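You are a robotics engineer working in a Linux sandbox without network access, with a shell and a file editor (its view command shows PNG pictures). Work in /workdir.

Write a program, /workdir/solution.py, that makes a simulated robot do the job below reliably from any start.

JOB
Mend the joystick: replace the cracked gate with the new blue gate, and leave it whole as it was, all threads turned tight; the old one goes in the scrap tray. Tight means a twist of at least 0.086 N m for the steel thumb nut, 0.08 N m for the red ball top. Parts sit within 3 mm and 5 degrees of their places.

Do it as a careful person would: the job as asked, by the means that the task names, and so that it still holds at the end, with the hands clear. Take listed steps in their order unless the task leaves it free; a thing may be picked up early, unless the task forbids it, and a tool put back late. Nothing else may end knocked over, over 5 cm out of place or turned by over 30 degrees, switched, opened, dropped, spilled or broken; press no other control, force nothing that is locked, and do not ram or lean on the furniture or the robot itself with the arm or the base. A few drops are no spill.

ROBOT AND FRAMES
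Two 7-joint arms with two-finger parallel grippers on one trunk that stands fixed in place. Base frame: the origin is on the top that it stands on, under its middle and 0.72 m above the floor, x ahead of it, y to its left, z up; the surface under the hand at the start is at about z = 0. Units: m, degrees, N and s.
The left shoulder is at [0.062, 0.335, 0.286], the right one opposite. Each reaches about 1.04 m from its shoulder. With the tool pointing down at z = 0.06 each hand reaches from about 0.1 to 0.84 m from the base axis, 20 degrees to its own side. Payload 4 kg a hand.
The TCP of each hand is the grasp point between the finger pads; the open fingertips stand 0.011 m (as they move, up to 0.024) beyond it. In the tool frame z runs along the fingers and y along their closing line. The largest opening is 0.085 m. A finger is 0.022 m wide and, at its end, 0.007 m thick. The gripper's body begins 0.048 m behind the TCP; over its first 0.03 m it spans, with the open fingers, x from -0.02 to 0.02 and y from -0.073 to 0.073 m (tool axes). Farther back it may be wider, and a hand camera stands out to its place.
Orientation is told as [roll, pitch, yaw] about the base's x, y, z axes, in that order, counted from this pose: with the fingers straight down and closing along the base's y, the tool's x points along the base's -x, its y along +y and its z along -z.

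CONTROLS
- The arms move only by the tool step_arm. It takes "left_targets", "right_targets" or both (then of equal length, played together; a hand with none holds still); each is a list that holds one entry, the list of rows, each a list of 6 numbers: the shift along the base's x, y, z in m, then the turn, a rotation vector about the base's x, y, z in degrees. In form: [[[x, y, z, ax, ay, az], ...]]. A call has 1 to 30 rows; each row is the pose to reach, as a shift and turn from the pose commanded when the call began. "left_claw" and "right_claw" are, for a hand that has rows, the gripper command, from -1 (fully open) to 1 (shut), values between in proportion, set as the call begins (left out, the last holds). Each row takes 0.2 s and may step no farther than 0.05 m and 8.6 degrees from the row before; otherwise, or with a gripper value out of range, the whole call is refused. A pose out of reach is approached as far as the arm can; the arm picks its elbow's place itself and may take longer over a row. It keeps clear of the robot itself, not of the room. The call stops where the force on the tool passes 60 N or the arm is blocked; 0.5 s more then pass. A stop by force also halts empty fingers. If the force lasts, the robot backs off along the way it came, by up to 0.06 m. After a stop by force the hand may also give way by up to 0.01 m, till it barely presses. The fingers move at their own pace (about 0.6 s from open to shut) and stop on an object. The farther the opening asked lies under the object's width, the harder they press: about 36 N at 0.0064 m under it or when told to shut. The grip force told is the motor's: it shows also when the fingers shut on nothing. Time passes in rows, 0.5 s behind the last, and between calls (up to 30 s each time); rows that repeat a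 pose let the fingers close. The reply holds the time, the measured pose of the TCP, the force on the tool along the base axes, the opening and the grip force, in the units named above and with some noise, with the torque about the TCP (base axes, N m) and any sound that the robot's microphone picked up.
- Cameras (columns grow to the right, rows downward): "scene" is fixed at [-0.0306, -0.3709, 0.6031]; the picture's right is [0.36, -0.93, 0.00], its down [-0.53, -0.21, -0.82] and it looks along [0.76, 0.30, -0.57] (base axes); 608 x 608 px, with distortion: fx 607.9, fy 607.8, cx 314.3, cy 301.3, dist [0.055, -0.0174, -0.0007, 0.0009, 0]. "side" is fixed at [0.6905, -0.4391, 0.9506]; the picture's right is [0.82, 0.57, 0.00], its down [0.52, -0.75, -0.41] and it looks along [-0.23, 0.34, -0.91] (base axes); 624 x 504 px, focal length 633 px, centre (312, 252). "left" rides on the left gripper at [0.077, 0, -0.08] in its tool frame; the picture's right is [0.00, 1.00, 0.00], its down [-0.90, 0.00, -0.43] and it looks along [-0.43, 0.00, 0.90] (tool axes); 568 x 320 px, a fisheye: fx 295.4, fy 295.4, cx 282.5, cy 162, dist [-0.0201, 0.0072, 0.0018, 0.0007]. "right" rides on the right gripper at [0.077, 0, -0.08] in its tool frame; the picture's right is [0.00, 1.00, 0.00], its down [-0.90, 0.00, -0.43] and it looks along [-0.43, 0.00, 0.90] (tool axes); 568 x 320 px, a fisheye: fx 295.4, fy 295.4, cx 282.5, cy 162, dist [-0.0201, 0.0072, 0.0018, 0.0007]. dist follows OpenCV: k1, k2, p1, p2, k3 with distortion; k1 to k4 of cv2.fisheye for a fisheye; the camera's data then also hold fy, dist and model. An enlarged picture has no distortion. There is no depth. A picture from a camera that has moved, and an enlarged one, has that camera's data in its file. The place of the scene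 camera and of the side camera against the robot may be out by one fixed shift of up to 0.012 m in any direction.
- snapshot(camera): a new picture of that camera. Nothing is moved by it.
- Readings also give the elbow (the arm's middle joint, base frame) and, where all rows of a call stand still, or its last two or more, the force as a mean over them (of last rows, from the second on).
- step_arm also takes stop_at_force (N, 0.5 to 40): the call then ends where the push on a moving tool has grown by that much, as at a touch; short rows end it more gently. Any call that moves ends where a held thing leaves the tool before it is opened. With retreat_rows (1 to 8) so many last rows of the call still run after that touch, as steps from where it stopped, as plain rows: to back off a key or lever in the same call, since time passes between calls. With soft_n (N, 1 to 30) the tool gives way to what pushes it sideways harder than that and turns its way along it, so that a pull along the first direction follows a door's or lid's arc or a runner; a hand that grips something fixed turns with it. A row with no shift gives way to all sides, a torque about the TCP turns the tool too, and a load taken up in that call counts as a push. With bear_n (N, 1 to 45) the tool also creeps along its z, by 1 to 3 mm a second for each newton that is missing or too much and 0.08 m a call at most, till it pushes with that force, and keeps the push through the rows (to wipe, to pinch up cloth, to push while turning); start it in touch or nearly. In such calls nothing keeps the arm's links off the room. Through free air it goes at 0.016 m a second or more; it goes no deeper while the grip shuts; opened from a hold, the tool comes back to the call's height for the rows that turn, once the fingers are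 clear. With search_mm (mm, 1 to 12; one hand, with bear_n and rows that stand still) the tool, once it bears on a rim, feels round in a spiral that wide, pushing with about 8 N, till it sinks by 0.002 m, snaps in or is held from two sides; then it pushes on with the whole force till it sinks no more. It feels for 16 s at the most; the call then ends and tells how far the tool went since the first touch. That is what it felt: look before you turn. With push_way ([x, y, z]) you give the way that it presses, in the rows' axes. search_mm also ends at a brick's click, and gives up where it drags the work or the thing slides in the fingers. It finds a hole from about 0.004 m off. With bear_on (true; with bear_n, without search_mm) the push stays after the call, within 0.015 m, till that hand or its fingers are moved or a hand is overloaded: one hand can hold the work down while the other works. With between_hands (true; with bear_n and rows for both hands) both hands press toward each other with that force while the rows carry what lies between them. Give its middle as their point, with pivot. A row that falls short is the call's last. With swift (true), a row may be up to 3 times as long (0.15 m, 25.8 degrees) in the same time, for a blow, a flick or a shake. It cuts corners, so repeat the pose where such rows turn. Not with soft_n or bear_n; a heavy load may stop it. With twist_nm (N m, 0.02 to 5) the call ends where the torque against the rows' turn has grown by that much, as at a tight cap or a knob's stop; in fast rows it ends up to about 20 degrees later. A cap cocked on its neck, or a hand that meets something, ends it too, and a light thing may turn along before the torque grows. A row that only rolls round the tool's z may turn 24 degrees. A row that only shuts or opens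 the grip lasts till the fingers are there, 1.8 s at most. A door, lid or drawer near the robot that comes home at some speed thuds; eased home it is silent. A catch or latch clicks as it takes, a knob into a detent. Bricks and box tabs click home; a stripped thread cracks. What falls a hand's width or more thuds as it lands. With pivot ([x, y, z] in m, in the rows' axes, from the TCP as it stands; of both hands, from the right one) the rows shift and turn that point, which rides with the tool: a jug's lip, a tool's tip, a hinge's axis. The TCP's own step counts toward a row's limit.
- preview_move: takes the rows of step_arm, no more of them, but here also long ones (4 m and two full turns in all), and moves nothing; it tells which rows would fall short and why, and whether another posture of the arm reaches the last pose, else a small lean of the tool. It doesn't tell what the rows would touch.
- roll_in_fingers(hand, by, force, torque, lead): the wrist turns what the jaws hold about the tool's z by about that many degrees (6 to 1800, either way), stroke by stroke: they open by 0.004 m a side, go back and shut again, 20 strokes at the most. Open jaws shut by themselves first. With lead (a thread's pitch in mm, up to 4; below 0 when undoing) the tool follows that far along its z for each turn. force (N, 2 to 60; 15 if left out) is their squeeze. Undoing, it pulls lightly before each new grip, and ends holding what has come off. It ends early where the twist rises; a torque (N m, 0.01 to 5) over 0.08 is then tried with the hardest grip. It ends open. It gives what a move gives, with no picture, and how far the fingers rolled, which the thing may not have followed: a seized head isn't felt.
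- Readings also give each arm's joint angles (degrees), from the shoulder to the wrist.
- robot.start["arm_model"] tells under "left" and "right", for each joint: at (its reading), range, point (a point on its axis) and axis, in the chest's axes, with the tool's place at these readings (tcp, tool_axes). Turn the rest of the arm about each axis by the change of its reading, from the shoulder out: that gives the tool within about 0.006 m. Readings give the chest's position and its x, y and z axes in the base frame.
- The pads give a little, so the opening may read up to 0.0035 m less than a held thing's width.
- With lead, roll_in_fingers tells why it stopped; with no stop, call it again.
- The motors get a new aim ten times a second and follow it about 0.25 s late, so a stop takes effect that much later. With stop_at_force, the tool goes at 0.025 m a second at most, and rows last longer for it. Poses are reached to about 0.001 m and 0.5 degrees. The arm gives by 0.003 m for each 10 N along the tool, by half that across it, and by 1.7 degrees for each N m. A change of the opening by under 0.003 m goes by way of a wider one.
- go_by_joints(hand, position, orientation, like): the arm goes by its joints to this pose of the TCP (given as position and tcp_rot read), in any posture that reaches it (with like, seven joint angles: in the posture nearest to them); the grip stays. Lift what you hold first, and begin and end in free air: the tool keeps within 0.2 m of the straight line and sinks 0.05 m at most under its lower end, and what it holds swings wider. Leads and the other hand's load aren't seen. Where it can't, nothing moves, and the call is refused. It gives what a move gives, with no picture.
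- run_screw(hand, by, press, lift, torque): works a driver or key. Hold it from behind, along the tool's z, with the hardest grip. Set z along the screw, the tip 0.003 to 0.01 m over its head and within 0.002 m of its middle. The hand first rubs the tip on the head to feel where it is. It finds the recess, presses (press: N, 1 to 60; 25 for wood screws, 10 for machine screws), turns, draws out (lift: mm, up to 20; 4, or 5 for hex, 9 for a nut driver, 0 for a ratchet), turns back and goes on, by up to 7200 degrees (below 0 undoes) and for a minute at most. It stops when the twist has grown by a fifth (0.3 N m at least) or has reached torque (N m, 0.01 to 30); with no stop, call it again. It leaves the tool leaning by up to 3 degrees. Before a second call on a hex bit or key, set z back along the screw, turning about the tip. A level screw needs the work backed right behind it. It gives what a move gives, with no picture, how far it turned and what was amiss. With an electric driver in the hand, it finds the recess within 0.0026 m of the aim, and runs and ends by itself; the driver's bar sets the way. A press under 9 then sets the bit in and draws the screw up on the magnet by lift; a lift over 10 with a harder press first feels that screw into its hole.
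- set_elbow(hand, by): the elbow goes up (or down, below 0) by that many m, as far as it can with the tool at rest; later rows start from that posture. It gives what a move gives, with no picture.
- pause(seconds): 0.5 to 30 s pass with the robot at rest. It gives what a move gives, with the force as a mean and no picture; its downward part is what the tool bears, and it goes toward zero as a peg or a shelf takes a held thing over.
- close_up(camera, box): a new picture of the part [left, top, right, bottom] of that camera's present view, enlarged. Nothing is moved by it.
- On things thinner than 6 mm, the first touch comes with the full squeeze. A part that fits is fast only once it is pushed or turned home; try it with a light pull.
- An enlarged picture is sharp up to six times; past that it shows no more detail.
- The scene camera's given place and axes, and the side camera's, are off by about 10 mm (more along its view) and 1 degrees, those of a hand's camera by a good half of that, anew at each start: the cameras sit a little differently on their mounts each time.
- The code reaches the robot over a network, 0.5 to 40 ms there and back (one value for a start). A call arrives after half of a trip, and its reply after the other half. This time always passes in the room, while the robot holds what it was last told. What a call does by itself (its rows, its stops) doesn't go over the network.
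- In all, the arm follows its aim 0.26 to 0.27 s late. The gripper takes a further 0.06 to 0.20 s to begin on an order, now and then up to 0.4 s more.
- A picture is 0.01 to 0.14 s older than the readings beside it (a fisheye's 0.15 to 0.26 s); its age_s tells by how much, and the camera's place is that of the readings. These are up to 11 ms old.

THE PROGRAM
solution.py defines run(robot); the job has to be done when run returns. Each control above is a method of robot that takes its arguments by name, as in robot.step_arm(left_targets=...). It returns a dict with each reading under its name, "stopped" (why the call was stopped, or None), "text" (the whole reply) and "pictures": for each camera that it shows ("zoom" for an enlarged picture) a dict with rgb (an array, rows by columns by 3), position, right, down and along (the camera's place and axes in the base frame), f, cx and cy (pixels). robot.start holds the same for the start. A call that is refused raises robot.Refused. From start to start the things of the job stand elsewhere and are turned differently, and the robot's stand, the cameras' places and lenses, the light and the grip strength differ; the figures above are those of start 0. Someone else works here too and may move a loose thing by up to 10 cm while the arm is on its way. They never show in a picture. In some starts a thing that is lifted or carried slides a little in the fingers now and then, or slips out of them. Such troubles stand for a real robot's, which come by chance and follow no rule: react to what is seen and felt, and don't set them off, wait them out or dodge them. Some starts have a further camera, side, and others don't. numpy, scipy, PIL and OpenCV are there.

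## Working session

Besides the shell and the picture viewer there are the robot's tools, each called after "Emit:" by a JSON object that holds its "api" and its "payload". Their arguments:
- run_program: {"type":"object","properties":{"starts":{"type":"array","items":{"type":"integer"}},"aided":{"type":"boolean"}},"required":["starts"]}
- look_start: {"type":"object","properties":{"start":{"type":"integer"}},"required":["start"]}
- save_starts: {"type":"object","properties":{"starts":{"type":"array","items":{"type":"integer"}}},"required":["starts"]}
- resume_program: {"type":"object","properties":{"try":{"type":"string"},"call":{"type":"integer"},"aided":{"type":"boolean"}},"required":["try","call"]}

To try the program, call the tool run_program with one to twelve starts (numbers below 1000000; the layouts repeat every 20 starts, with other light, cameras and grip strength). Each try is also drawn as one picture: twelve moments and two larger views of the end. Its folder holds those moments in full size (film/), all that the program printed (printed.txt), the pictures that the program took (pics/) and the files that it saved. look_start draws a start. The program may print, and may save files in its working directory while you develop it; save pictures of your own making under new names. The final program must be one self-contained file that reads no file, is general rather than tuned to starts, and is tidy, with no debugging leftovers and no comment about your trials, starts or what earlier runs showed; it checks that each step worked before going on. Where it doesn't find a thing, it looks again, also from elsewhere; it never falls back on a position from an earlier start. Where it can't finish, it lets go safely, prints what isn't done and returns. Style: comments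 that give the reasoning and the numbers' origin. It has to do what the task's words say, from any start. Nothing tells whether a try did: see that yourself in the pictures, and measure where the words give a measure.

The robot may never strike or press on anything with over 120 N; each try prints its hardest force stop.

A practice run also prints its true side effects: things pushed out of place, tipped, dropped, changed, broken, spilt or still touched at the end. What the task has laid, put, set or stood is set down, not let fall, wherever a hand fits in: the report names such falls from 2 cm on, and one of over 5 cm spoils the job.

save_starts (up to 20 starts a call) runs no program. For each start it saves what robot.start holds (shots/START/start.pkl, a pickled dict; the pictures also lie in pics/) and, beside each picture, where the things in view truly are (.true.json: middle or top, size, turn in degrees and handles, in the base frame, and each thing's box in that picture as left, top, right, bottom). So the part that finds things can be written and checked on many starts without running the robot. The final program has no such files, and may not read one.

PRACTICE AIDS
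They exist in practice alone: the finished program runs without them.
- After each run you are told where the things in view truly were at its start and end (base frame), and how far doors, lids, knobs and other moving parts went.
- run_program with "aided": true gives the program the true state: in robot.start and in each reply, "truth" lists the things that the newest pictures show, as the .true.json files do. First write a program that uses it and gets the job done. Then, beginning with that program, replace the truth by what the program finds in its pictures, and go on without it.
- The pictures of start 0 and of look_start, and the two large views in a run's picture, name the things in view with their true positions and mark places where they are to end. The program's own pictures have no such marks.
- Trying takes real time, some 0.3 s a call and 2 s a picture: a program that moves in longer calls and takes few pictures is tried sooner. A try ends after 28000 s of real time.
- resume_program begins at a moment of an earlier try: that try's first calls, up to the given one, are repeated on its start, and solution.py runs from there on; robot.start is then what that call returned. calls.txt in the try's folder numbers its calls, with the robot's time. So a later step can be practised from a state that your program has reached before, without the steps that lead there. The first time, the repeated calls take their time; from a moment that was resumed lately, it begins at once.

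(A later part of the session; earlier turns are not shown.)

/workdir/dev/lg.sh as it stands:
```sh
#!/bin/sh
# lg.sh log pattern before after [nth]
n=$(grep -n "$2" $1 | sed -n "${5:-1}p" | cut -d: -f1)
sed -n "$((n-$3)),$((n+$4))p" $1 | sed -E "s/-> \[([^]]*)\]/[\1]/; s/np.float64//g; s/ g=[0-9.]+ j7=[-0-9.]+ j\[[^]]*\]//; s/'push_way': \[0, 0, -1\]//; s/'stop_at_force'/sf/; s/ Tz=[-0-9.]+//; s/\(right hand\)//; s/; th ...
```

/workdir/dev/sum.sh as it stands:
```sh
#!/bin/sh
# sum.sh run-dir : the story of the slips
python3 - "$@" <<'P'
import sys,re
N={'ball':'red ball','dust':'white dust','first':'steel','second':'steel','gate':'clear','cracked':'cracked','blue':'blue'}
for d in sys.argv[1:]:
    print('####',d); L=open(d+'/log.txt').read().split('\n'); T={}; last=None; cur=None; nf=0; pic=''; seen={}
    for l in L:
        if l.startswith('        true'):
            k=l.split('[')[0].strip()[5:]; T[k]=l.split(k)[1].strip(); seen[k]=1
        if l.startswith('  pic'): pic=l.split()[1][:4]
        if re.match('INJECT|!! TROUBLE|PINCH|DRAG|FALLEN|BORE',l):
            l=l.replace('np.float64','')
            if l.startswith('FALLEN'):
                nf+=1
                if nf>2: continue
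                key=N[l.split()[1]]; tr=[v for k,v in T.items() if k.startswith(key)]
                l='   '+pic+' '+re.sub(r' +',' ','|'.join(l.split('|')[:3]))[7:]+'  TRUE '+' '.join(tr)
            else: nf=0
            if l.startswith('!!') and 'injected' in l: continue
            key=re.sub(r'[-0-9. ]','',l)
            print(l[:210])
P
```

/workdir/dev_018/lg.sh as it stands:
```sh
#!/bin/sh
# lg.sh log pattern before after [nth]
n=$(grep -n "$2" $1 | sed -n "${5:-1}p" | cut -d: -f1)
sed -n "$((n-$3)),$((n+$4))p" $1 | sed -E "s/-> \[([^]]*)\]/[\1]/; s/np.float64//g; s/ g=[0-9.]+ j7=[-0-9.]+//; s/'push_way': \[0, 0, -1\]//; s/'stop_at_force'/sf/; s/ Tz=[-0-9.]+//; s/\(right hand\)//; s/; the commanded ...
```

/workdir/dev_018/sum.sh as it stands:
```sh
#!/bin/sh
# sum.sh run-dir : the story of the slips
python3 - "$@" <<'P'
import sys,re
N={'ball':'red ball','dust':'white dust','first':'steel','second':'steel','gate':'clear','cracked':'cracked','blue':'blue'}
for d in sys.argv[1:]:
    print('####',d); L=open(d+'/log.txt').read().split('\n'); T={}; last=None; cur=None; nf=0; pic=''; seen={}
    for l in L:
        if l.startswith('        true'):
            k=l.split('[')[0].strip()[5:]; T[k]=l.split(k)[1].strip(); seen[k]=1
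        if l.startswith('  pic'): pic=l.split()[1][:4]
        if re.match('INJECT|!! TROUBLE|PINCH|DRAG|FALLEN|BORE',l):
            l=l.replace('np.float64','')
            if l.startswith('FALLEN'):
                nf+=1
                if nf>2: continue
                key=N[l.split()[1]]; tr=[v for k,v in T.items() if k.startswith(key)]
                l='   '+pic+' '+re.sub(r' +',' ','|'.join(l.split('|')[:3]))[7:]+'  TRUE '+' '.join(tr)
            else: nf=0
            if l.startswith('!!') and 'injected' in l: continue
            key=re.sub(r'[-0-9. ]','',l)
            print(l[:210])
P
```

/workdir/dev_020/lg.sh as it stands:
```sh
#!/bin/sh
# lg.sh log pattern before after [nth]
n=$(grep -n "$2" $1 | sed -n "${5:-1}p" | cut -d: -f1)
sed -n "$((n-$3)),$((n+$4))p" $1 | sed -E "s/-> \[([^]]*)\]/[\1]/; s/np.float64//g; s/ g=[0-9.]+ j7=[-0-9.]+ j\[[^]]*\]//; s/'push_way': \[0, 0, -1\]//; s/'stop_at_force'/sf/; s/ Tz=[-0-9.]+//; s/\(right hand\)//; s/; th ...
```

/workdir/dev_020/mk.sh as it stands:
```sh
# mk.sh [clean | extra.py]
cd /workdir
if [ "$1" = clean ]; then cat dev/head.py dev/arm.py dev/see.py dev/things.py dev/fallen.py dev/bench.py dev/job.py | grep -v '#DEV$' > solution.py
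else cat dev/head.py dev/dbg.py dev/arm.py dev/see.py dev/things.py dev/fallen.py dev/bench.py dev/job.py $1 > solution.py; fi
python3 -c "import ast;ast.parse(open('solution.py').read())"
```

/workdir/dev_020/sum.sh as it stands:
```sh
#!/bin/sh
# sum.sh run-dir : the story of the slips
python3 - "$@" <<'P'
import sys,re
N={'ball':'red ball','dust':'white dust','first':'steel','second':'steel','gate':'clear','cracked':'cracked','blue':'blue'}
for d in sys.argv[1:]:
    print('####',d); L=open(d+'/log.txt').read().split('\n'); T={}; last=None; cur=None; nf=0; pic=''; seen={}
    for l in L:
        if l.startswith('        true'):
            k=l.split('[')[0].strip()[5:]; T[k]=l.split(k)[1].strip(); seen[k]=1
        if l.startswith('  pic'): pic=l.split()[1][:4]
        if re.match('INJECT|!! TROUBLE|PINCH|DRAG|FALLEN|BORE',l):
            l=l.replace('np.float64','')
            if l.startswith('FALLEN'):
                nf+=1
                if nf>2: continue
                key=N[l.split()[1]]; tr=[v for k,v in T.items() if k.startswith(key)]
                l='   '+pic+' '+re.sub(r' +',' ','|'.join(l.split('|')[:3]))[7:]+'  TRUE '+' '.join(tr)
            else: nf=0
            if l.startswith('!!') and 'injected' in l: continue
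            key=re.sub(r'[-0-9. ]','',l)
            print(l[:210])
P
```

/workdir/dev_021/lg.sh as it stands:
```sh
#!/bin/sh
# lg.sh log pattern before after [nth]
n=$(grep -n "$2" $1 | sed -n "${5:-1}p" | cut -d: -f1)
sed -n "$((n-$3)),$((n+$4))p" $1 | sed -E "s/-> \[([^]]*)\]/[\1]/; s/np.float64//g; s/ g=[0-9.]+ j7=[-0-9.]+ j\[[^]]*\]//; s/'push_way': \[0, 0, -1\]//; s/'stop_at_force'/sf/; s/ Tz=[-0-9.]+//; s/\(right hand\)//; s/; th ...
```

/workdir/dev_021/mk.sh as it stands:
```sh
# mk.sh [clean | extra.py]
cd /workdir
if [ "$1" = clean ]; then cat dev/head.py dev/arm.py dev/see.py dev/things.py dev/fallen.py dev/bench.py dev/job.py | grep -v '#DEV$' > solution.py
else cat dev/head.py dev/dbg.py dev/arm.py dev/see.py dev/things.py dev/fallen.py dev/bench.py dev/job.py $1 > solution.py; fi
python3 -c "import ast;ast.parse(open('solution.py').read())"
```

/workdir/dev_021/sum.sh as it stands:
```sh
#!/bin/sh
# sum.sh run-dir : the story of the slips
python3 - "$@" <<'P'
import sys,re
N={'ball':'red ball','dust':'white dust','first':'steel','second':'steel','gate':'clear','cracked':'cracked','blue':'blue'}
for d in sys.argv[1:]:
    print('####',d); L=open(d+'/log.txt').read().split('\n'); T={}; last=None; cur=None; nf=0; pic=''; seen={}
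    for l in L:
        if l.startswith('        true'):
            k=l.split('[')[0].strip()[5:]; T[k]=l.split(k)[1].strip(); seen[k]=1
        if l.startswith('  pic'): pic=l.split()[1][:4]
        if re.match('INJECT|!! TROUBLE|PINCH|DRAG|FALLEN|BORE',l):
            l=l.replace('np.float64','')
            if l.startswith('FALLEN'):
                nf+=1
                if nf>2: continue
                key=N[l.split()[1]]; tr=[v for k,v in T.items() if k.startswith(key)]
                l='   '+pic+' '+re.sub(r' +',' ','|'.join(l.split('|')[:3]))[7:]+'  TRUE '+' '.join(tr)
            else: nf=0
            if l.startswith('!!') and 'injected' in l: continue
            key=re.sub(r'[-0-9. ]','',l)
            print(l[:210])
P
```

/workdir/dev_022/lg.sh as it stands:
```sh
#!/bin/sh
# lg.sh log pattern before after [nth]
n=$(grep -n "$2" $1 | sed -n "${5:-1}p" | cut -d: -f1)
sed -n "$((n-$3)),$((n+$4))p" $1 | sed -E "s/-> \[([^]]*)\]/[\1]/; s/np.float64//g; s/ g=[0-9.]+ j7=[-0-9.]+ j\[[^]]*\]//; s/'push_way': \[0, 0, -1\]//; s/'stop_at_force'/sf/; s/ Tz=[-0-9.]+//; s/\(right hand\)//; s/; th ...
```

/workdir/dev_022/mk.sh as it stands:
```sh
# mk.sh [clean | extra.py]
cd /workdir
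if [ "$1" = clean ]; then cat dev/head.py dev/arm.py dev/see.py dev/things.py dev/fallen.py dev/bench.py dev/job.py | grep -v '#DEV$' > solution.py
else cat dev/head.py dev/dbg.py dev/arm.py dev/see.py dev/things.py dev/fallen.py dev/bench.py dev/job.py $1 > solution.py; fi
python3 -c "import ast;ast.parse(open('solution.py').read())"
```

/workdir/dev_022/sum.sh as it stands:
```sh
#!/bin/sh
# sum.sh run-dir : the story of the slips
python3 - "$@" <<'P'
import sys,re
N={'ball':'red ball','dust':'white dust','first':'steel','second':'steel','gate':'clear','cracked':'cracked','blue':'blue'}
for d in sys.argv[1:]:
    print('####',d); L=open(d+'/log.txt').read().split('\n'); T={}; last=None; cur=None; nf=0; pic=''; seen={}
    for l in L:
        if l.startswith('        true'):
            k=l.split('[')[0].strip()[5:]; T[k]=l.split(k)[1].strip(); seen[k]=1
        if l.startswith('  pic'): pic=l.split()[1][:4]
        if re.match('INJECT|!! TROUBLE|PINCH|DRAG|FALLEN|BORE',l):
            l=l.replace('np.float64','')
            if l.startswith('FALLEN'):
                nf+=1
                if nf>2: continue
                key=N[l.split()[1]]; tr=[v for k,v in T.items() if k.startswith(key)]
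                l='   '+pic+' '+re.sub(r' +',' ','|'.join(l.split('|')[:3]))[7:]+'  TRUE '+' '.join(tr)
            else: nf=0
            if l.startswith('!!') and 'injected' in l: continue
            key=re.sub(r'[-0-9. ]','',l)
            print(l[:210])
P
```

Emit:
{"api": "run_program", "payload": {"starts": [234,240,241,242,243,244,245,246,247,248,249,250], "aided": true}}

```text
start 234: the program ran to its end; ended at 1250 s after 611 calls; force stops 0; side effects: none; picture: runs/023_start234/film.png
truly, at the start (base frame, m): joystick case middle [0.667, -0.212, 0.05], turned 0.0 degrees; blue gate middle [0.845, -0.107, 0.02], turned 4.0 degrees; clear gate cover middle [0.599, -0.212, 0.05], turned 0.0 degrees; white dust sleeve middle [0.599, -0.212, 0.067], turned 0.0 degrees; steel thumb nut middle [0.6, -0.252, 0.059], turned 0.0 degrees; steel thumb nut middle [0.599, -0.172, 0.059], turned 0.0 degrees; red ball top middle [0.599, -0.212, 0.099], turned 0.0 degrees; cracked gate middle [0.599, -0.212, 0.042], turned 0.0 degrees; scrap top [0.664, -0.009, 0.01], turned 118.0 degrees; leaflet middle [0.669, 0.181, 0.133], turned 0.0 degrees; scrap tray middle [0.664, -0.008, 0.018], turned 118.0 degrees; joystick repair board middle [0.634, -0.181, 0.008], turned 4.0 degrees; orange t-shirt middle [0.181, 0.008, 0.028]
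truly, at the end (base frame, m): joystick case middle [0.666, -0.213, 0.05], turned 0.0 degrees; blue gate middle [0.598, -0.213, 0.042], turned 0.0 degrees; clear gate cover middle [0.599, -0.213, 0.05], turned 0.0 degrees; white dust sleeve middle [0.598, -0.213, 0.067], turned 0.0 degrees; steel thumb nut middle [0.598, -0.253, 0.059], turned -20.0 degrees; steel thumb nut middle [0.598, -0.173, 0.059], turned -17.0 degrees; red ball top middle [0.598, -0.213, 0.099], turned -1.0 degrees; cracked gate middle [0.662, -0.008, 0.015], turned 117.0 degrees; scrap top [0.664, -0.008, 0.009], turned 118.0 degrees; joystick repair board middle [0.634, -0.181, 0.008], turned 4.0 degrees; scrap tray middle [0.664, -0.007, 0.018], turned 118.0 degrees
The joystick is mended.

start 240: the program ran to its end; ended at 1393 s after 642 calls; force stops 0; side effects: none; picture: runs/023_start240/film.png
truly, at the start (base frame, m): joystick case middle [0.663, -0.158, 0.05], turned 1.0 degrees; blue gate middle [0.864, -0.127, 0.02], turned 5.0 degrees; clear gate cover middle [0.595, -0.16, 0.05], turned 1.0 degrees; white dust sleeve middle [0.595, -0.16, 0.067], turned 1.0 degrees; steel thumb nut middle [0.595, -0.2, 0.059], turned 1.0 degrees; steel thumb nut middle [0.594, -0.12, 0.059], turned 1.0 degrees; red ball top middle [0.595, -0.16, 0.099], turned 1.0 degrees; cracked gate middle [0.595, -0.16, 0.042], turned 1.0 degrees; scrap top [0.427, -0.185, 0.011], turned 5.0 degrees; leaflet middle [0.57, 0.162, 0.133], turned -13.0 degrees; scrap tray middle [0.427, -0.185, 0.02], turned 5.0 degrees; joystick repair board middle [0.655, -0.205, 0.008], turned 5.0 degrees
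truly, at the end (base frame, m): joystick case middle [0.663, -0.159, 0.05], turned 1.0 degrees; blue gate middle [0.595, -0.161, 0.042], turned 1.0 degrees; clear gate cover middle [0.596, -0.161, 0.05], turned 1.0 degrees; white dust sleeve middle [0.595, -0.16, 0.067], turned 2.0 degrees; steel thumb nut middle [0.596, -0.2, 0.059], turned -17.0 degrees; steel thumb nut middle [0.595, -0.12, 0.059], turned -19.0 degrees; red ball top middle [0.595, -0.16, 0.099], turned -5.0 degrees; cracked gate middle [0.427, -0.185, 0.016], turned 5.0 degrees; scrap top [0.427, -0.186, 0.011], turned 5.0 degrees; joystick repair board middle [0.656, -0.206, 0.008], turned 5.0 degrees; scrap tray middle [0.427, -0.186, 0.02], turned 5.0 degrees; leaflet middle [0.57, 0.162, 0.133], turned -13.0 degrees
Trouble with the cracked gate: it slipped out of the fingers.
The joystick is mended.

start 241: the program ran to its end; ended at 1204 s after 586 calls; force stops 0; side effects: none; picture: runs/023_start241/film.png
truly, at the start (base frame, m): joystick case middle [0.643, -0.163, 0.05], turned 13.0 degrees; blue gate middle [0.833, -0.11, 0.02], turned 6.0 degrees; clear gate cover middle [0.577, -0.179, 0.05], turned 13.0 degrees; white dust sleeve middle [0.577, -0.179, 0.067], turned 13.0 degrees; steel thumb nut middle [0.586, -0.218, 0.059], turned 13.0 degrees; steel thumb nut middle [0.568, -0.14, 0.059], turned 13.0 degrees; red ball top middle [0.577, -0.179, 0.099], turned 13.0 degrees; cracked gate middle [0.577, -0.179, 0.042], turned 13.0 degrees; scrap top [0.397, -0.173, 0.011], turned 6.0 degrees; scrap tray middle [0.397, -0.173, 0.02], turned 6.0 degrees; leaflet middle [0.721, 0.129, 0.133], turned -3.0 degrees; orange t-shirt middle [0.181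, 0.008, 0.028]; joystick repair board middle [0.625, -0.19, 0.008], turned 6.0 degrees
truly, at the end (base frame, m): joystick case middle [0.643, -0.163, 0.05], turned 13.0 degrees; blue gate middle [0.578, -0.178, 0.042], turned 13.0 degrees; clear gate cover middle [0.578, -0.177, 0.05], turned 13.0 degrees; white dust sleeve middle [0.577, -0.177, 0.067], turned 8.0 degrees; steel thumb nut middle [0.586, -0.217, 0.059], turned -5.0 degrees; steel thumb nut middle [0.568, -0.139, 0.059], turned -5.0 degrees; red ball top middle [0.577, -0.178, 0.099], turned 25.0 degrees; cracked gate middle [0.398, -0.171, 0.016], turned 6.0 degrees; scrap top [0.398, -0.172, 0.011], turned 6.0 degrees; joystick repair board middle [0.626, -0.19, 0.008], turned 6.0 degrees; scrap tray middle [0.398, -0.172, 0.02], turned 6.0 degrees; leaflet middle [0.721, 0.129, 0.133], turned -3.0 degrees
The joystick is mended.

start 242: the program ran to its end; ended at 1231 s after 579 calls; force stops 0; side effects: none; picture: runs/023_start242/film.png
truly, at the start (base frame, m): joystick case middle [0.677, -0.193, 0.05], turned -2.0 degrees; blue gate middle [0.911, -0.137, 0.02], turned 1.0 degrees; clear gate cover middle [0.609, -0.191, 0.05], turned -2.0 degrees; white dust sleeve middle [0.609, -0.191, 0.067], turned -2.0 degrees; steel thumb nut middle [0.608, -0.231, 0.059], turned -2.0 degrees; steel thumb nut middle [0.611, -0.151, 0.059], turned -2.0 degrees; red ball top middle [0.609, -0.191, 0.099], turned -2.0 degrees; cracked gate middle [0.609, -0.191, 0.042], turned -2.0 degrees; scrap top [0.471, -0.164, 0.011], turned 1.0 degrees; leaflet middle [0.691, 0.152, 0.133], turned 15.0 degrees; orange t-shirt middle [0.231, 0.008, 0.028]; scrap tray middle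 [0.471, -0.164, 0.02], turned 1.0 degrees
truly, at the end (base frame, m): joystick case middle [0.677, -0.193, 0.05], turned -2.0 degrees; blue gate middle [0.609, -0.19, 0.042], turned -2.0 degrees; clear gate cover middle [0.609, -0.19, 0.05], turned -2.0 degrees; white dust sleeve middle [0.608, -0.19, 0.067], turned -3.0 degrees; steel thumb nut middle [0.607, -0.23, 0.059], turned -32.0 degrees; steel thumb nut middle [0.61, -0.15, 0.059], turned -40.0 degrees; red ball top middle [0.609, -0.19, 0.099], turned -8.0 degrees; cracked gate middle [0.472, -0.164, 0.016], turned 2.0 degrees; scrap top [0.472, -0.164, 0.011], turned 1.0 degrees; scrap tray middle [0.472, -0.164, 0.02], turned 1.0 degrees; joystick repair board middle [0.697, -0.201, 0.008], turned 1.0 degrees; leaflet middle [0.691, 0.152, 0.133], turned 15.0 degrees
The joystick is mended.

start 243: the program ran to its end; ended at 1450 s after 672 calls; force stops 0; side effects: none; picture: runs/023_start243/film.png
truly, at the start (base frame, m): joystick case middle [0.629, -0.241, 0.05], turned 5.0 degrees; blue gate middle [0.846, -0.145, 0.02], turned 0.0 degrees; clear gate cover middle [0.561, -0.247, 0.05], turned 5.0 degrees; white dust sleeve middle [0.561, -0.247, 0.067], turned 5.0 degrees; steel thumb nut middle [0.565, -0.287, 0.059], turned 5.0 degrees; steel thumb nut middle [0.557, -0.207, 0.059], turned 5.0 degrees; red ball top middle [0.561, -0.247, 0.099], turned 5.0 degrees; cracked gate middle [0.561, -0.247, 0.042], turned 5.0 degrees; scrap top [0.406, -0.167, 0.011], turned 0.0 degrees; leaflet middle [0.525, 0.145, 0.133], turned 3.0 degrees; scrap tray middle [0.406, -0.167, 0.02], turned 0.0 degrees; joystick repair board middle [0.631, -0.206, 0.008],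 turned 0.0 degrees; orange t-shirt middle [0.181, 0.008, 0.028]
truly, at the end (base frame, m): joystick case middle [0.628, -0.241, 0.05], turned 5.0 degrees; blue gate middle [0.56, -0.247, 0.042], turned 5.0 degrees; clear gate cover middle [0.561, -0.246, 0.05], turned 5.0 degrees; white dust sleeve middle [0.56, -0.246, 0.067], turned 7.0 degrees; steel thumb nut middle [0.564, -0.286, 0.059], turned -12.0 degrees; steel thumb nut middle [0.557, -0.206, 0.059], turned -9.0 degrees; red ball top middle [0.561, -0.246, 0.099], turned 11.0 degrees; cracked gate middle [0.406, -0.167, 0.016], turned 0.0 degrees; scrap top [0.406, -0.168, 0.011], turned 0.0 degrees; joystick repair board middle [0.631, -0.206, 0.008], turned 0.0 degrees; leaflet middle [0.525, 0.145, 0.133], turned 3.0 degrees; scrap tray middle [0.406, -0.168, 0.02], turned 0.0 degrees
Trouble with the cracked gate: it slipped out of the fingers.
Trouble with the cracked gate: it slipped out of the fingers.
The joystick is mended.

start 244: the program ran to its end; ended at 1206 s after 600 calls; force stops 0; side effects: none; picture: runs/023_start244/film.png
truly, at the start (base frame, m): joystick case middle [0.653, -0.193, 0.05], turned -4.0 degrees; blue gate middle [0.867, -0.145, 0.02], turned -1.0 degrees; clear gate cover middle [0.586, -0.188, 0.05], turned -4.0 degrees; white dust sleeve middle [0.586, -0.188, 0.067], turned -4.0 degrees; steel thumb nut middle [0.583, -0.228, 0.059], turned -4.0 degrees; steel thumb nut middle [0.588, -0.149, 0.059], turned -4.0 degrees; red ball top middle [0.586, -0.188, 0.099], turned -4.0 degrees; cracked gate middle [0.586, -0.188, 0.042], turned -4.0 degrees; scrap top [0.427, -0.158, 0.011], turned -1.0 degrees; scrap tray middle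 [0.427, -0.158, 0.02], turned -1.0 degrees; joystick repair board middle [0.651, -0.202, 0.008], turned -1.0 degrees; leaflet middle [0.687, 0.187, 0.133], turned 11.0 degrees; orange t-shirt middle [0.181, 0.008, 0.028]
truly, at the end (base frame, m): joystick case middle [0.653, -0.194, 0.05], turned -4.0 degrees; blue gate middle [0.585, -0.19, 0.042], turned -4.0 degrees; clear gate cover middle [0.585, -0.189, 0.05], turned -4.0 degrees; white dust sleeve middle [0.585, -0.188, 0.067], turned -5.0 degrees; steel thumb nut middle [0.582, -0.229, 0.059], turned -22.0 degrees; steel thumb nut middle [0.588, -0.149, 0.059], turned -20.0 degrees; red ball top middle [0.585, -0.189, 0.099], turned -16.0 degrees; cracked gate middle [0.427, -0.157, 0.016], turned -1.0 degrees; scrap top [0.427, -0.158, 0.011], turned -1.0 degrees; joystick repair board middle [0.651, -0.202, 0.008], turned -1.0 degrees; scrap tray middle [0.427, -0.158, 0.02], turned -1.0 degrees
The joystick is mended.

start 245: the program ran to its end; ended at 1200 s after 566 calls; force stops 0; side effects: none; picture: runs/023_start245/film.png
truly, at the start (base frame, m): joystick case middle [0.656, -0.156, 0.05], turned -2.0 degrees; blue gate middle [0.873, -0.131, 0.02], turned 1.0 degrees; clear gate cover middle [0.588, -0.154, 0.05], turned -2.0 degrees; white dust sleeve middle [0.588, -0.154, 0.067], turned -2.0 degrees; steel thumb nut middle [0.587, -0.194, 0.059], turned -2.0 degrees; steel thumb nut middle [0.589, -0.114, 0.059], turned -2.0 degrees; red ball top middle [0.588, -0.154, 0.099], turned -2.0 degrees; cracked gate middle [0.588, -0.154, 0.042], turned -2.0 degrees; scrap top [0.433, -0.161, 0.011], turned 1.0 degrees; leaflet middle [0.612, 0.143, 0.133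], turned 13.0 degrees; scrap tray middle [0.433, -0.161, 0.02], turned 1.0 degrees; joystick repair board middle [0.659, -0.196, 0.008], turned 1.0 degrees; orange t-shirt middle [0.181, 0.008, 0.028]
truly, at the end (base frame, m): joystick case middle [0.656, -0.156, 0.05], turned -2.0 degrees; blue gate middle [0.587, -0.152, 0.042], turned -2.0 degrees; clear gate cover middle [0.588, -0.153, 0.05], turned -2.0 degrees; white dust sleeve middle [0.588, -0.153, 0.067], turned -2.0 degrees; steel thumb nut middle [0.586, -0.193, 0.059], turned -36.0 degrees; steel thumb nut middle [0.589, -0.113, 0.059], turned -51.0 degrees; red ball top middle [0.588, -0.153, 0.099], turned -13.0 degrees; cracked gate middle [0.434, -0.16, 0.016], turned 1.0 degrees; scrap top [0.434, -0.161, 0.011], turned 1.0 degrees; joystick repair board middle [0.659, -0.196, 0.008], turned 1.0 degrees; scrap tray middle [0.434, -0.161, 0.02], turned 1.0 degrees; leaflet middle [0.612, 0.143, 0.133], turned 13.0 degrees
The joystick is mended.

start 246: the program ran to its end; ended at 1273 s after 638 calls; force stops 0; side effects: none; picture: runs/023_start246/film.png
truly, at the start (base frame, m): joystick case middle [0.654, -0.157, 0.05], turned 2.0 degrees; blue gate middle [0.882, -0.139, 0.02], turned 0.0 degrees; clear gate cover middle [0.586, -0.16, 0.05], turned 2.0 degrees; white dust sleeve middle [0.586, -0.16, 0.067], turned 2.0 degrees; steel thumb nut middle [0.588, -0.2, 0.059], turned 2.0 degrees; steel thumb nut middle [0.585, -0.12, 0.059], turned 2.0 degrees; red ball top middle [0.586, -0.16, 0.099], turned 2.0 degrees; cracked gate middle [0.586, -0.16, 0.042], turned 2.0 degrees; scrap top [0.442, -0.162, 0.011], turned 0.0 degrees; scrap tray middle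 [0.442, -0.162, 0.02], turned 0.0 degrees; leaflet middle [0.644, 0.178, 0.133], turned 10.0 degrees; joystick repair board middle [0.667, -0.201, 0.008], turned 0.0 degrees; orange t-shirt middle [0.231, 0.008, 0.028]
truly, at the end (base frame, m): joystick case middle [0.654, -0.157, 0.05], turned 1.0 degrees; blue gate middle [0.586, -0.158, 0.042], turned 1.0 degrees; clear gate cover middle [0.586, -0.159, 0.05], turned 1.0 degrees; white dust sleeve middle [0.585, -0.158, 0.067], turned 2.0 degrees; steel thumb nut middle [0.587, -0.199, 0.059], turned -17.0 degrees; steel thumb nut middle [0.585, -0.119, 0.059], turned -15.0 degrees; red ball top middle [0.586, -0.159, 0.099], turned -5.0 degrees; cracked gate middle [0.442, -0.161, 0.016], turned 0.0 degrees; scrap top [0.442, -0.162, 0.011], turned 0.0 degrees; joystick repair board middle [0.667, -0.201, 0.008], turned 0.0 degrees; scrap tray middle [0.442, -0.162, 0.02], turned 0.0 degrees
Trouble with the first thumb nut: the fingers did not close on the first thumb nut.
The joystick is mended.

start 247: the program ran to its end; ended at 1223 s after 605 calls; force stops 0; side effects: none; picture: runs/023_start247/film.png
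truly, at the start (base frame, m): joystick case middle [0.64, -0.224, 0.05], turned -8.0 degrees; blue gate middle [0.837, -0.124, 0.02], turned 3.0 degrees; clear gate cover middle [0.572, -0.214, 0.05], turned -8.0 degrees; white dust sleeve middle [0.572, -0.214, 0.067], turned -8.0 degrees; steel thumb nut middle [0.566, -0.254, 0.059], turned -8.0 degrees; steel thumb nut middle [0.578, -0.175, 0.059], turned -8.0 degrees; red ball top middle [0.572, -0.214, 0.099], turned -8.0 degrees; cracked gate middle [0.572, -0.214, 0.042], turned -8.0 degrees; scrap top [0.399, -0.167, 0.011], turned 3.0 degrees; leaflet middle [0.617, 0.16, 0.133], turned -9.0 degrees; scrap tray middle [0.399, -0.167, 0.02], turned 3.0 degrees; joystick repair board middle [0.626, -0.195, 0.008], turned 3.0 degrees
truly, at the end (base frame, m): joystick case middle [0.64, -0.223, 0.05], turned -9.0 degrees; blue gate middle [0.573, -0.213, 0.042], turned -9.0 degrees; clear gate cover middle [0.574, -0.212, 0.05], turned -9.0 degrees; white dust sleeve middle [0.573, -0.212, 0.067], turned -11.0 degrees; steel thumb nut middle [0.567, -0.252, 0.059], turned -31.0 degrees; steel thumb nut middle [0.58, -0.173, 0.059], turned -62.0 degrees; red ball top middle [0.573, -0.213, 0.099], turned -22.0 degrees; cracked gate middle [0.4, -0.166, 0.016], turned 3.0 degrees; scrap top [0.4, -0.167, 0.011], turned 3.0 degrees; joystick repair board middle [0.627, -0.196, 0.008], turned 3.0 degrees; scrap tray middle [0.4, -0.167, 0.02], turned 3.0 degrees; leaflet middle [0.617, 0.16, 0.133], turned -9.0 degrees
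The joystick is mended.

start 248: the program ran to its end; ended at 1302 s after 627 calls; force stops 0; side effects: none; picture: runs/023_start248/film.png
truly, at the start (base frame, m): joystick case middle [0.616, -0.15, 0.05], turned 0.0 degrees; blue gate middle [0.839, -0.143, 0.02], turned -1.0 degrees; clear gate cover middle [0.548, -0.15, 0.05], turned 0.0 degrees; white dust sleeve middle [0.548, -0.15, 0.067], turned 0.0 degrees; steel thumb nut middle [0.548, -0.19, 0.059], turned 0.0 degrees; steel thumb nut middle [0.547, -0.11, 0.059], turned 0.0 degrees; red ball top middle [0.548, -0.15, 0.099], turned 0.0 degrees; cracked gate middle [0.548, -0.15, 0.042], turned 0.0 degrees; scrap top [0.399, -0.157, 0.011], turned -1.0 degrees; leaflet middle [0.559, 0.147, 0.133], turned 10.0 degrees; scrap tray middle [0.399, -0.157, 0.02], turned -1.0 degrees; joystick repair board middle [0.623, -0.2, 0.008], turned -1.0 degrees; orange t-shirt middle [0.181, 0.008, 0.028]
truly, at the end (base frame, m): joystick case middle [0.615, -0.149, 0.05], turned 0.0 degrees; blue gate middle [0.547, -0.15, 0.042], turned 0.0 degrees; clear gate cover middle [0.547, -0.15, 0.05], turned 0.0 degrees; white dust sleeve middle [0.547, -0.149, 0.067], turned -7.0 degrees; steel thumb nut middle [0.547, -0.19, 0.059], turned -17.0 degrees; steel thumb nut middle [0.547, -0.11, 0.059], turned -15.0 degrees; red ball top middle [0.547, -0.15, 0.099], turned -13.0 degrees; cracked gate middle [0.4, -0.155, 0.016], turned -1.0 degrees; scrap top [0.399, -0.157, 0.011], turned -1.0 degrees; joystick repair board middle [0.623, -0.2, 0.008], turned -1.0 degrees; scrap tray middle [0.399, -0.157, 0.02], turned -1.0 degrees; leaflet middle [0.559, 0.147, 0.133], turned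 10.0 degrees
Trouble with the second thumb nut: it slipped out of the fingers.
Trouble with the first thumb nut: it slipped out of the fingers.
The joystick is mended.

start 249: the program ran to its end; ended at 1270 s after 650 calls; force stops 0; side effects: none; picture: runs/023_start249/film.png
truly, at the start (base frame, m): joystick case middle [0.651, -0.169, 0.05], turned -1.0 degrees; blue gate middle [0.867, -0.142, 0.02], turned -1.0 degrees; clear gate cover middle [0.583, -0.168, 0.05], turned -1.0 degrees; white dust sleeve middle [0.583, -0.168, 0.067], turned -1.0 degrees; steel thumb nut middle [0.583, -0.208, 0.059], turned -1.0 degrees; steel thumb nut middle [0.584, -0.128, 0.059], turned -1.0 degrees; red ball top middle [0.583, -0.168, 0.099], turned -1.0 degrees; cracked gate middle [0.583, -0.168, 0.042], turned -1.0 degrees; scrap top [0.427, -0.157, 0.011], turned -1.0 degrees; leaflet middle [0.653, 0.179, 0.133], turned -2.0 degrees; scrap tray middle [0.427, -0.157, 0.02], turned -1.0 degrees; orange t-shirt middle [0.181, 0.008, 0.028]; joystick repair board middle [0.651, -0.199, 0.008], turned -1.0 degrees
truly, at the end (base frame, m): joystick case middle [0.652, -0.17, 0.05], turned 0.0 degrees; blue gate middle [0.584, -0.17, 0.042], turned 0.0 degrees; clear gate cover middle [0.584, -0.17, 0.05], turned 0.0 degrees; white dust sleeve middle [0.584, -0.169, 0.067], turned 0.0 degrees; steel thumb nut middle [0.584, -0.21, 0.059], turned -20.0 degrees; steel thumb nut middle [0.584, -0.13, 0.059], turned -21.0 degrees; red ball top middle [0.584, -0.17, 0.099], turned -8.0 degrees; cracked gate middle [0.428, -0.155, 0.016], turned -1.0 degrees; scrap top [0.428, -0.157, 0.011], turned -1.0 degrees; joystick repair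 board middle [0.653, -0.199, 0.008], turned -1.0 degrees; scrap tray middle [0.428, -0.157, 0.02], turned -1.0 degrees
The joystick is mended.

start 250: the program ran to its end; ended at 1212 s after 569 calls; force stops 0; side effects: none; picture: runs/023_start250/film.png
truly, at the start (base frame, m): joystick case middle [0.687, -0.192, 0.05], turned 21.0 degrees; blue gate middle [0.86, -0.061, 0.02], turned 12.0 degrees; clear gate cover middle [0.624, -0.216, 0.05], turned 21.0 degrees; white dust sleeve middle [0.624, -0.216, 0.067], turned 21.0 degrees; steel thumb nut middle [0.638, -0.253, 0.059], turned 21.0 degrees; steel thumb nut middle [0.609, -0.179, 0.059], turned 21.0 degrees; red ball top middle [0.624, -0.216, 0.099], turned 21.0 degrees; cracked gate middle [0.624, -0.216, 0.042], turned 21.0 degrees; scrap top [0.435, -0.174, 0.011], turned 12.0 degrees; scrap tray middle [0.435, -0.174, 0.02], turned 12.0 degrees; leaflet middle [0.687, 0.182, 0.133], turned 5.0 degrees; orange t-shirt middle [0.181, 0.008, 0.028]
truly, at the end (base frame, m): joystick case middle [0.686, -0.192, 0.05], turned 21.0 degrees; blue gate middle [0.623, -0.216, 0.042], turned 21.0 degrees; clear gate cover middle [0.623, -0.216, 0.05], turned 20.0 degrees; white dust sleeve middle [0.623, -0.215, 0.067], turned 20.0 degrees; steel thumb nut middle [0.637, -0.253, 0.059], turned 24.0 degrees; steel thumb nut middle [0.608, -0.178, 0.059], turned 2.0 degrees; red ball top middle [0.623, -0.216, 0.099], turned 39.0 degrees; cracked gate middle [0.435, -0.172, 0.016], turned 12.0 degrees; scrap top [0.435, -0.174, 0.011], turned 12.0 degrees; joystick repair board middle [0.663, -0.165, 0.008], turned 12.0 degrees; scrap tray middle [0.435, -0.174,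 0.02], turned 12.0 degrees
The joystick is mended.
```

```bash
cd /workdir; for d in runs/023_*; do echo "$d: $(grep TIGHT $d/log.txt | sed -E 's/np.float64//g; s/TIGHT //; s/ thumb nut//; s/([0-9]\.[0-9]{2})[0-9]+/\1/g' | tr '\n' ';')"; done; sh dev/sum.sh runs/023_start240 runs/023_start243 runs/023_start246 runs/023_start248
```

```text
runs/023_start234: second 5.95 [(0.23)];first 5.97 [(0.22)];ball top 5.96 [(0.34)];
runs/023_start240: second 5.96 [(0.25)];first 5.97 [(0.22)];ball top 5.95 [(0.30)];
runs/023_start241: second 5.95 [(0.22)];first 5.96 [(0.22)];ball top 5.96 [(0.27)];
runs/023_start242: second 6.01 [(0.22)];first 6.03 [(0.22)];ball top 5.95 [(0.26)];
runs/023_start243: second 5.95 [(0.22)];first 5.95 [(0.23)];ball top 5.95 [(0.22)];
runs/023_start244: second 5.95 [(0.22)];first 5.96 [(0.25)];ball top 5.95 [(0.22)];
runs/023_start245: second 5.99 [(0.22)];first 6.01 [(0.25)];ball top 5.96 [(0.26)];
runs/023_start246: second 5.95 [(0.22)];first 5.96 [(0.23)];ball top 5.96 [(0.23)];
runs/023_start247: second 5.95 [(0.24)];first 5.97 [(0.23)];ball top 5.96 [(0.28)];
runs/023_start248: second 5.94 [(0.23)];first 5.96 [(0.22)];ball top 5.95 [(0.22)];
runs/023_start249: second 5.95 [(0.24)];first 5.95 [(0.24)];ball top 5.96 [(0.25)];
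runs/023_start250: second 5.96 [(0.22)];first 6.0 [(0.25)];ball top 5.96 [(0.36)];
#### runs/023_start240
!! TROUBLE cracked gate it slipped out of the fingers
   p029 cracked gate [ 522. -171. 80.] | 0.70 [ 435.6 -181.3 28.6] t14 1 | 0.70 [ 435.6 -181.2 28.5] t14 1   TRUE [0.435, -0.181, 0.028] -76.0 13
   p032 cracked gate [ 437. -181. 24.] | 0.90 [ 435.3 -181.3 28.6] t14 1 | 0.90 [ 435.3 -181.3 28.5] t14 1   TRUE [0.435, -0.181, 0.028] -76.0 13
PINCH cracked gate [ 431.1 -181.3   45.2] [-166.   14.    4.] 0 0.054
   p035 cracked gate [ 423. -320. 7.] | 0.88 [ 423.4 -320.4 12.3] t0 1 | 0.88 [ 423.4 -320.4 12.4] t0 1   TRUE [0.423, -0.32, 0.012] 5.0 0
#### runs/023_start243
!! TROUBLE cracked gate it slipped out of the fingers
   p029 cracked gate [ 549. -240. 103.] | 0.85 [ 566.8 -247. 50.8] t9 1 | 0.85 [ 566.8 -247. 50.8] t8 1   TRUE [0.567, -0.247, 0.05] 74.0 8
PINCH cracked gate [ 589.1 -254.8   72.7] [-16. -15.   3.] -7 0.054
   p032 cracked gate [560. -96. 13.] | 0.90 [559.6 -96.1 18.8] t0 1 | 0.90 [559.6 -96.1 19. ] t0 1   TRUE [0.56, -0.096, 0.018] -179.0 0
!! TROUBLE cracked gate it slipped out of the fingers
   p038 cracked gate [559. -96. 25.] | 0.88 [560.6 -95.1 18.9] t0 1 | 0.81 [560.7 -94.9 19.6] t6 1   TRUE [0.561, -0.095, 0.018] -113.0 0
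#### runs/023_start246
!! TROUBLE first thumb nut the fingers did not close on the first thumb nut
#### runs/023_start248
!! TROUBLE second thumb nut it slipped out of the fingers
   p044 second thumb nut [ 703. -253. 52.] | 0.92 [ 711.5 -256.7 13.9] t0 1 | 0.91 [ 711.6 -256.8 13.9] t0 1   TRUE [0.642, -0.315, 0.013] 15.0 0 [0.712, -0.256, 0.013] 18.0 0
!! TROUBLE first thumb nut it slipped out of the fingers
   p054 first thumb nut [ 633. -303. 40.] | 0.91 [ 641.5 -311. 13.8] t0 1 | 0.90 [ 641.4 -311. 14. ] t0 1   TRUE [0.642, -0.312, 0.013] 16.0 0 [0.547, -0.11, 0.059] -15.0 0
```

```bash
cd /workdir; W=220 sh dev/lg.sh runs/023_start246/log.txt TROUBLE 26 14
```

```text
  t=862.3 1x[0.0, 0.0, 0.0]/3   [585.5, -120.3, 80.6] [0.3, 0.1, -42.8] F=[0.2, -0.4, -0.4] o=19.3 
        true steel thumb nut2 [0.585, -0.12, 0.059] -5.0 0
  t=863.0 1x[0.0, 0.0, 0.0]/3   [585.5, -120.3, 80.6] [0.2, 0.1, -45.6] F=[0.8, 0.3, 0.6] o=19.3 
        true steel thumb nut2 [0.585, -0.12, 0.059] -7.0 0
  t=863.8 1x[0.0, 0.0, 0.0]/3   [585.5, -120.3, 80.6] [0.2, 0.1, -48.5] F=[1.0, 1.1, 0.6] o=19.3 
        true steel thumb nut2 [0.585, -0.12, 0.059] -10.0 0
  t=864.5 1x[0.0, 0.0, 0.0]/3   [585.4, -120.3, 80.6] [0.1, 0.1, -51.6] F=[-0.1, -1.0, -0.3] o=19.3 
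        true steel thumb nut2 [0.585, -0.12, 0.059] -12.0 0
  t=865.3 1x[0.0, 0.0, 0.0]/3   [585.4, -120.3, 80.6] [0.1, 0.1, -54.3] F=[-1.0, -0.3, 1.2] o=19.3 
        true steel thumb nut2 [0.585, -0.12, 0.059] -14.0 0
TIGHT second thumb nut 5.95 [(0.22666666666666668)]
  t=866.5 1x[0.0, 0.0, 0.0] w28.3  [585.4, -120.3, 80.7] [0.1, 0.1, -54.9] F=[0.0, 0.16, 0.08] o=28.4 
  t=868.0 5x[0.0, 0.0, 20.0]  {sf: 6} [585.9, -119.5, 100.4] [0.2, 0.1, -54.9] F=[-0.2, -0.6, 0.4] o=28.4 
  t=869.0 2x[0.0, 0.0, 54.9]   [586.2, -119.7, 155.7] [0.2, 0.1, -54.9] F=[0.4, -0.8, 0.1] o=28.4 
  t=870.5 5x[2.7, -80.3, 0.0]/33 w29.7  [587.9, -201.0, 155.3] [0.2, 0.0, -88.1] F=[-0.3, -0.5, 0.8] o=28.9 
  pic p045_check_case_
CASE [ 586.   -158.85    1.6 ] 6 0.19
  t=873.2 4x[94.4, -88.6, 0.0]/1   [682.9, -289.2, 155.4] [0.0, 0.2, -88.7] F=[-0.3, -0.6, -0.4] o=28.9 
  pic p046_close_views_
SEARCH first thumb nut [(0.91, [683.3, -321.1, 7.0], 0.0), (0.59, [686.6, -260.2, 39.0], 0.0), (0.5, [726.0, -330.3, 7.0], 0.0)]
== take first thumb nut
  t=875.6 1x[0.8, -32.2, -0.3]/0 w29.7  [683.7, -320.8, 154.6] [0.2, 0.1, -89.2] F=[-0.3, 0.2, 0.3] o=28.9 
  t=880.6 22x[0.0, 0.0, -106.1]  {sf: 4} [684.2, -320.9, 47.9] [0.2, 0.0, -89.2] F=[-0.4, 0.6, -0.2] o=28.9 
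        true steel thumb nut1 [0.626, -0.264, 0.013] 19.0 0
  t=881.7 3x[0.0, 0.0, -15.0]  {sf: 4} [683.6, -320.1, 33.2] [0.2, 0.0, -89.2] F=[-0.2, 0.0, 0.1] o=28.9 
  t=882.7 1x[0.0, 0.0, 0.0] w0.0  [683.4, -320.5, 33.1] [0.2, 0.0, -89.2] F=[0.12, -0.12, -0.09] o=0.0 
!! TROUBLE first thumb nut the fingers did not close on the first thumb nut
  t=883.6 1x[0.0, 0.0, 0.0] w9.0  [683.4, -320.5, 33.1] [0.2, 0.0, -89.2] F=[-0.01, 0.06, 0.12] o=10.1 
  t=885.0 4x[0.0, 0.0, 20.0]  {sf: 6} [683.0, -320.8, 53.1] [0.2, 0.0, -89.2] F=[-0.9, 0.2, -0.3] o=10.1 
  t=886.1 3x[0.0, 0.0, 101.2]   [683.0, -321.2, 154.8] [0.3, 0.0, -89.2] F=[0.4, 0.9, -0.3] o=10.1 
  t=887.5 4x[-96.2, 122.1, 0.0]/1 w29.7  [586.5, -196.9, 153.9] [0.4, -0.3, -88.4] F=[0.1, -0.4, 0.4] o=30.2 
  pic p047_check_case_
CASE [ 586.32 -159.14    1.65] 6 0.15
  t=889.5 1x[0.4, -0.6, 0.3]/0 w29.7  [587.3, -197.9, 154.5] [0.2, -0.1, -88.4] F=[-0.6, -0.3, 0.5] o=30.2 
  pic p048_check_case_
CASE [ 585.97 -159.33    1.63] 6 0.16
  t=892.2 4x[95.4, -90.6, 0.1]/1   [681.8, -289.6, 154.3] [0.1, 0.1, -88.8] F=[-0.7, 0.4, -0.1] o=30.2 
  pic p049_close_views_
SEARCH first thumb nut [(0.96, [626.9, -264.3, 7.0], 0.0), (0.52, [639.1, -334.8, 7.0], 0.0), (0.49, [621.0, -332.8, 7.0], 0.0)]
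  t=894.9 3x[-59.4, 56.6, 0.1]/6   [624.4, -234.0, 155.7] [0.3, -0.3, -83.0] F=[-1.5, 0.1, -0.3] o=30.2 
  pic p050_close_views_
```

View /workdir/runs/023_start243/film.png

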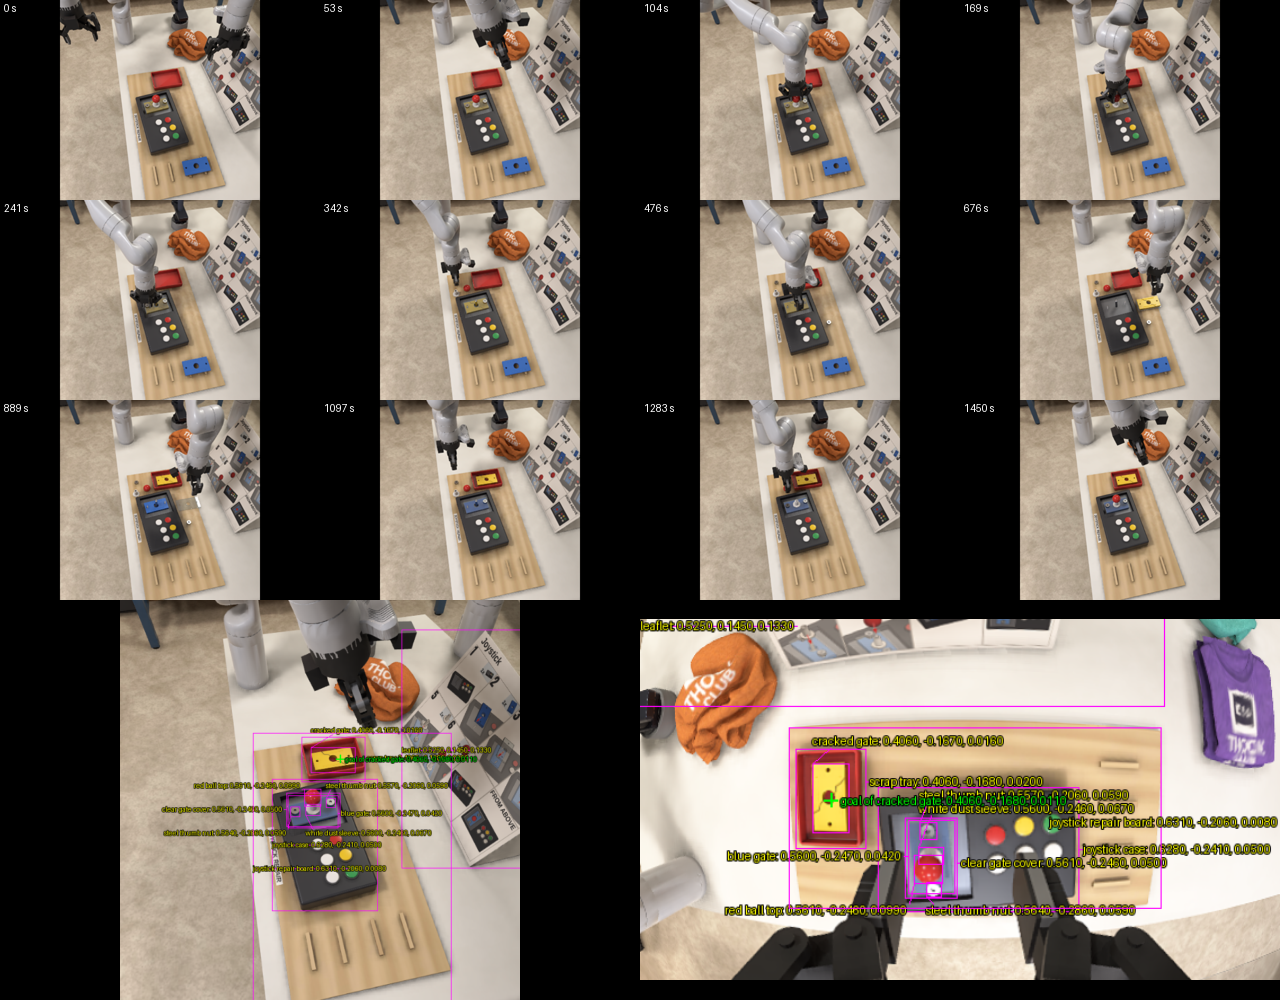

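```bash
cd /workdir; sh dev/mk.sh clean; python3 dev/unused.py; grep -n "DEV\|log(\|open(\|pickle\|truth" solution.py; mkdir -p dev/v3; cp solution.py dev/v3/solution_clean.py; cp -r dev dev_023; md5sum solution.py
```

```text
unused run 1937
862:    first, second = gaussian_filter(np.log(images + 30), 1, axes=(1, 2))
1128:    def is_open(self, part, tcp, angles, _tilt, width):
1141:            if grip and self.is_open(part, *grip):
1148:        return next((grip for grip in pinches(part, self.case[2]) if self.is_open(part, *grip)), None)
d528ff1a9a3a2b59eda52c6f147b9f37  solution.py
```

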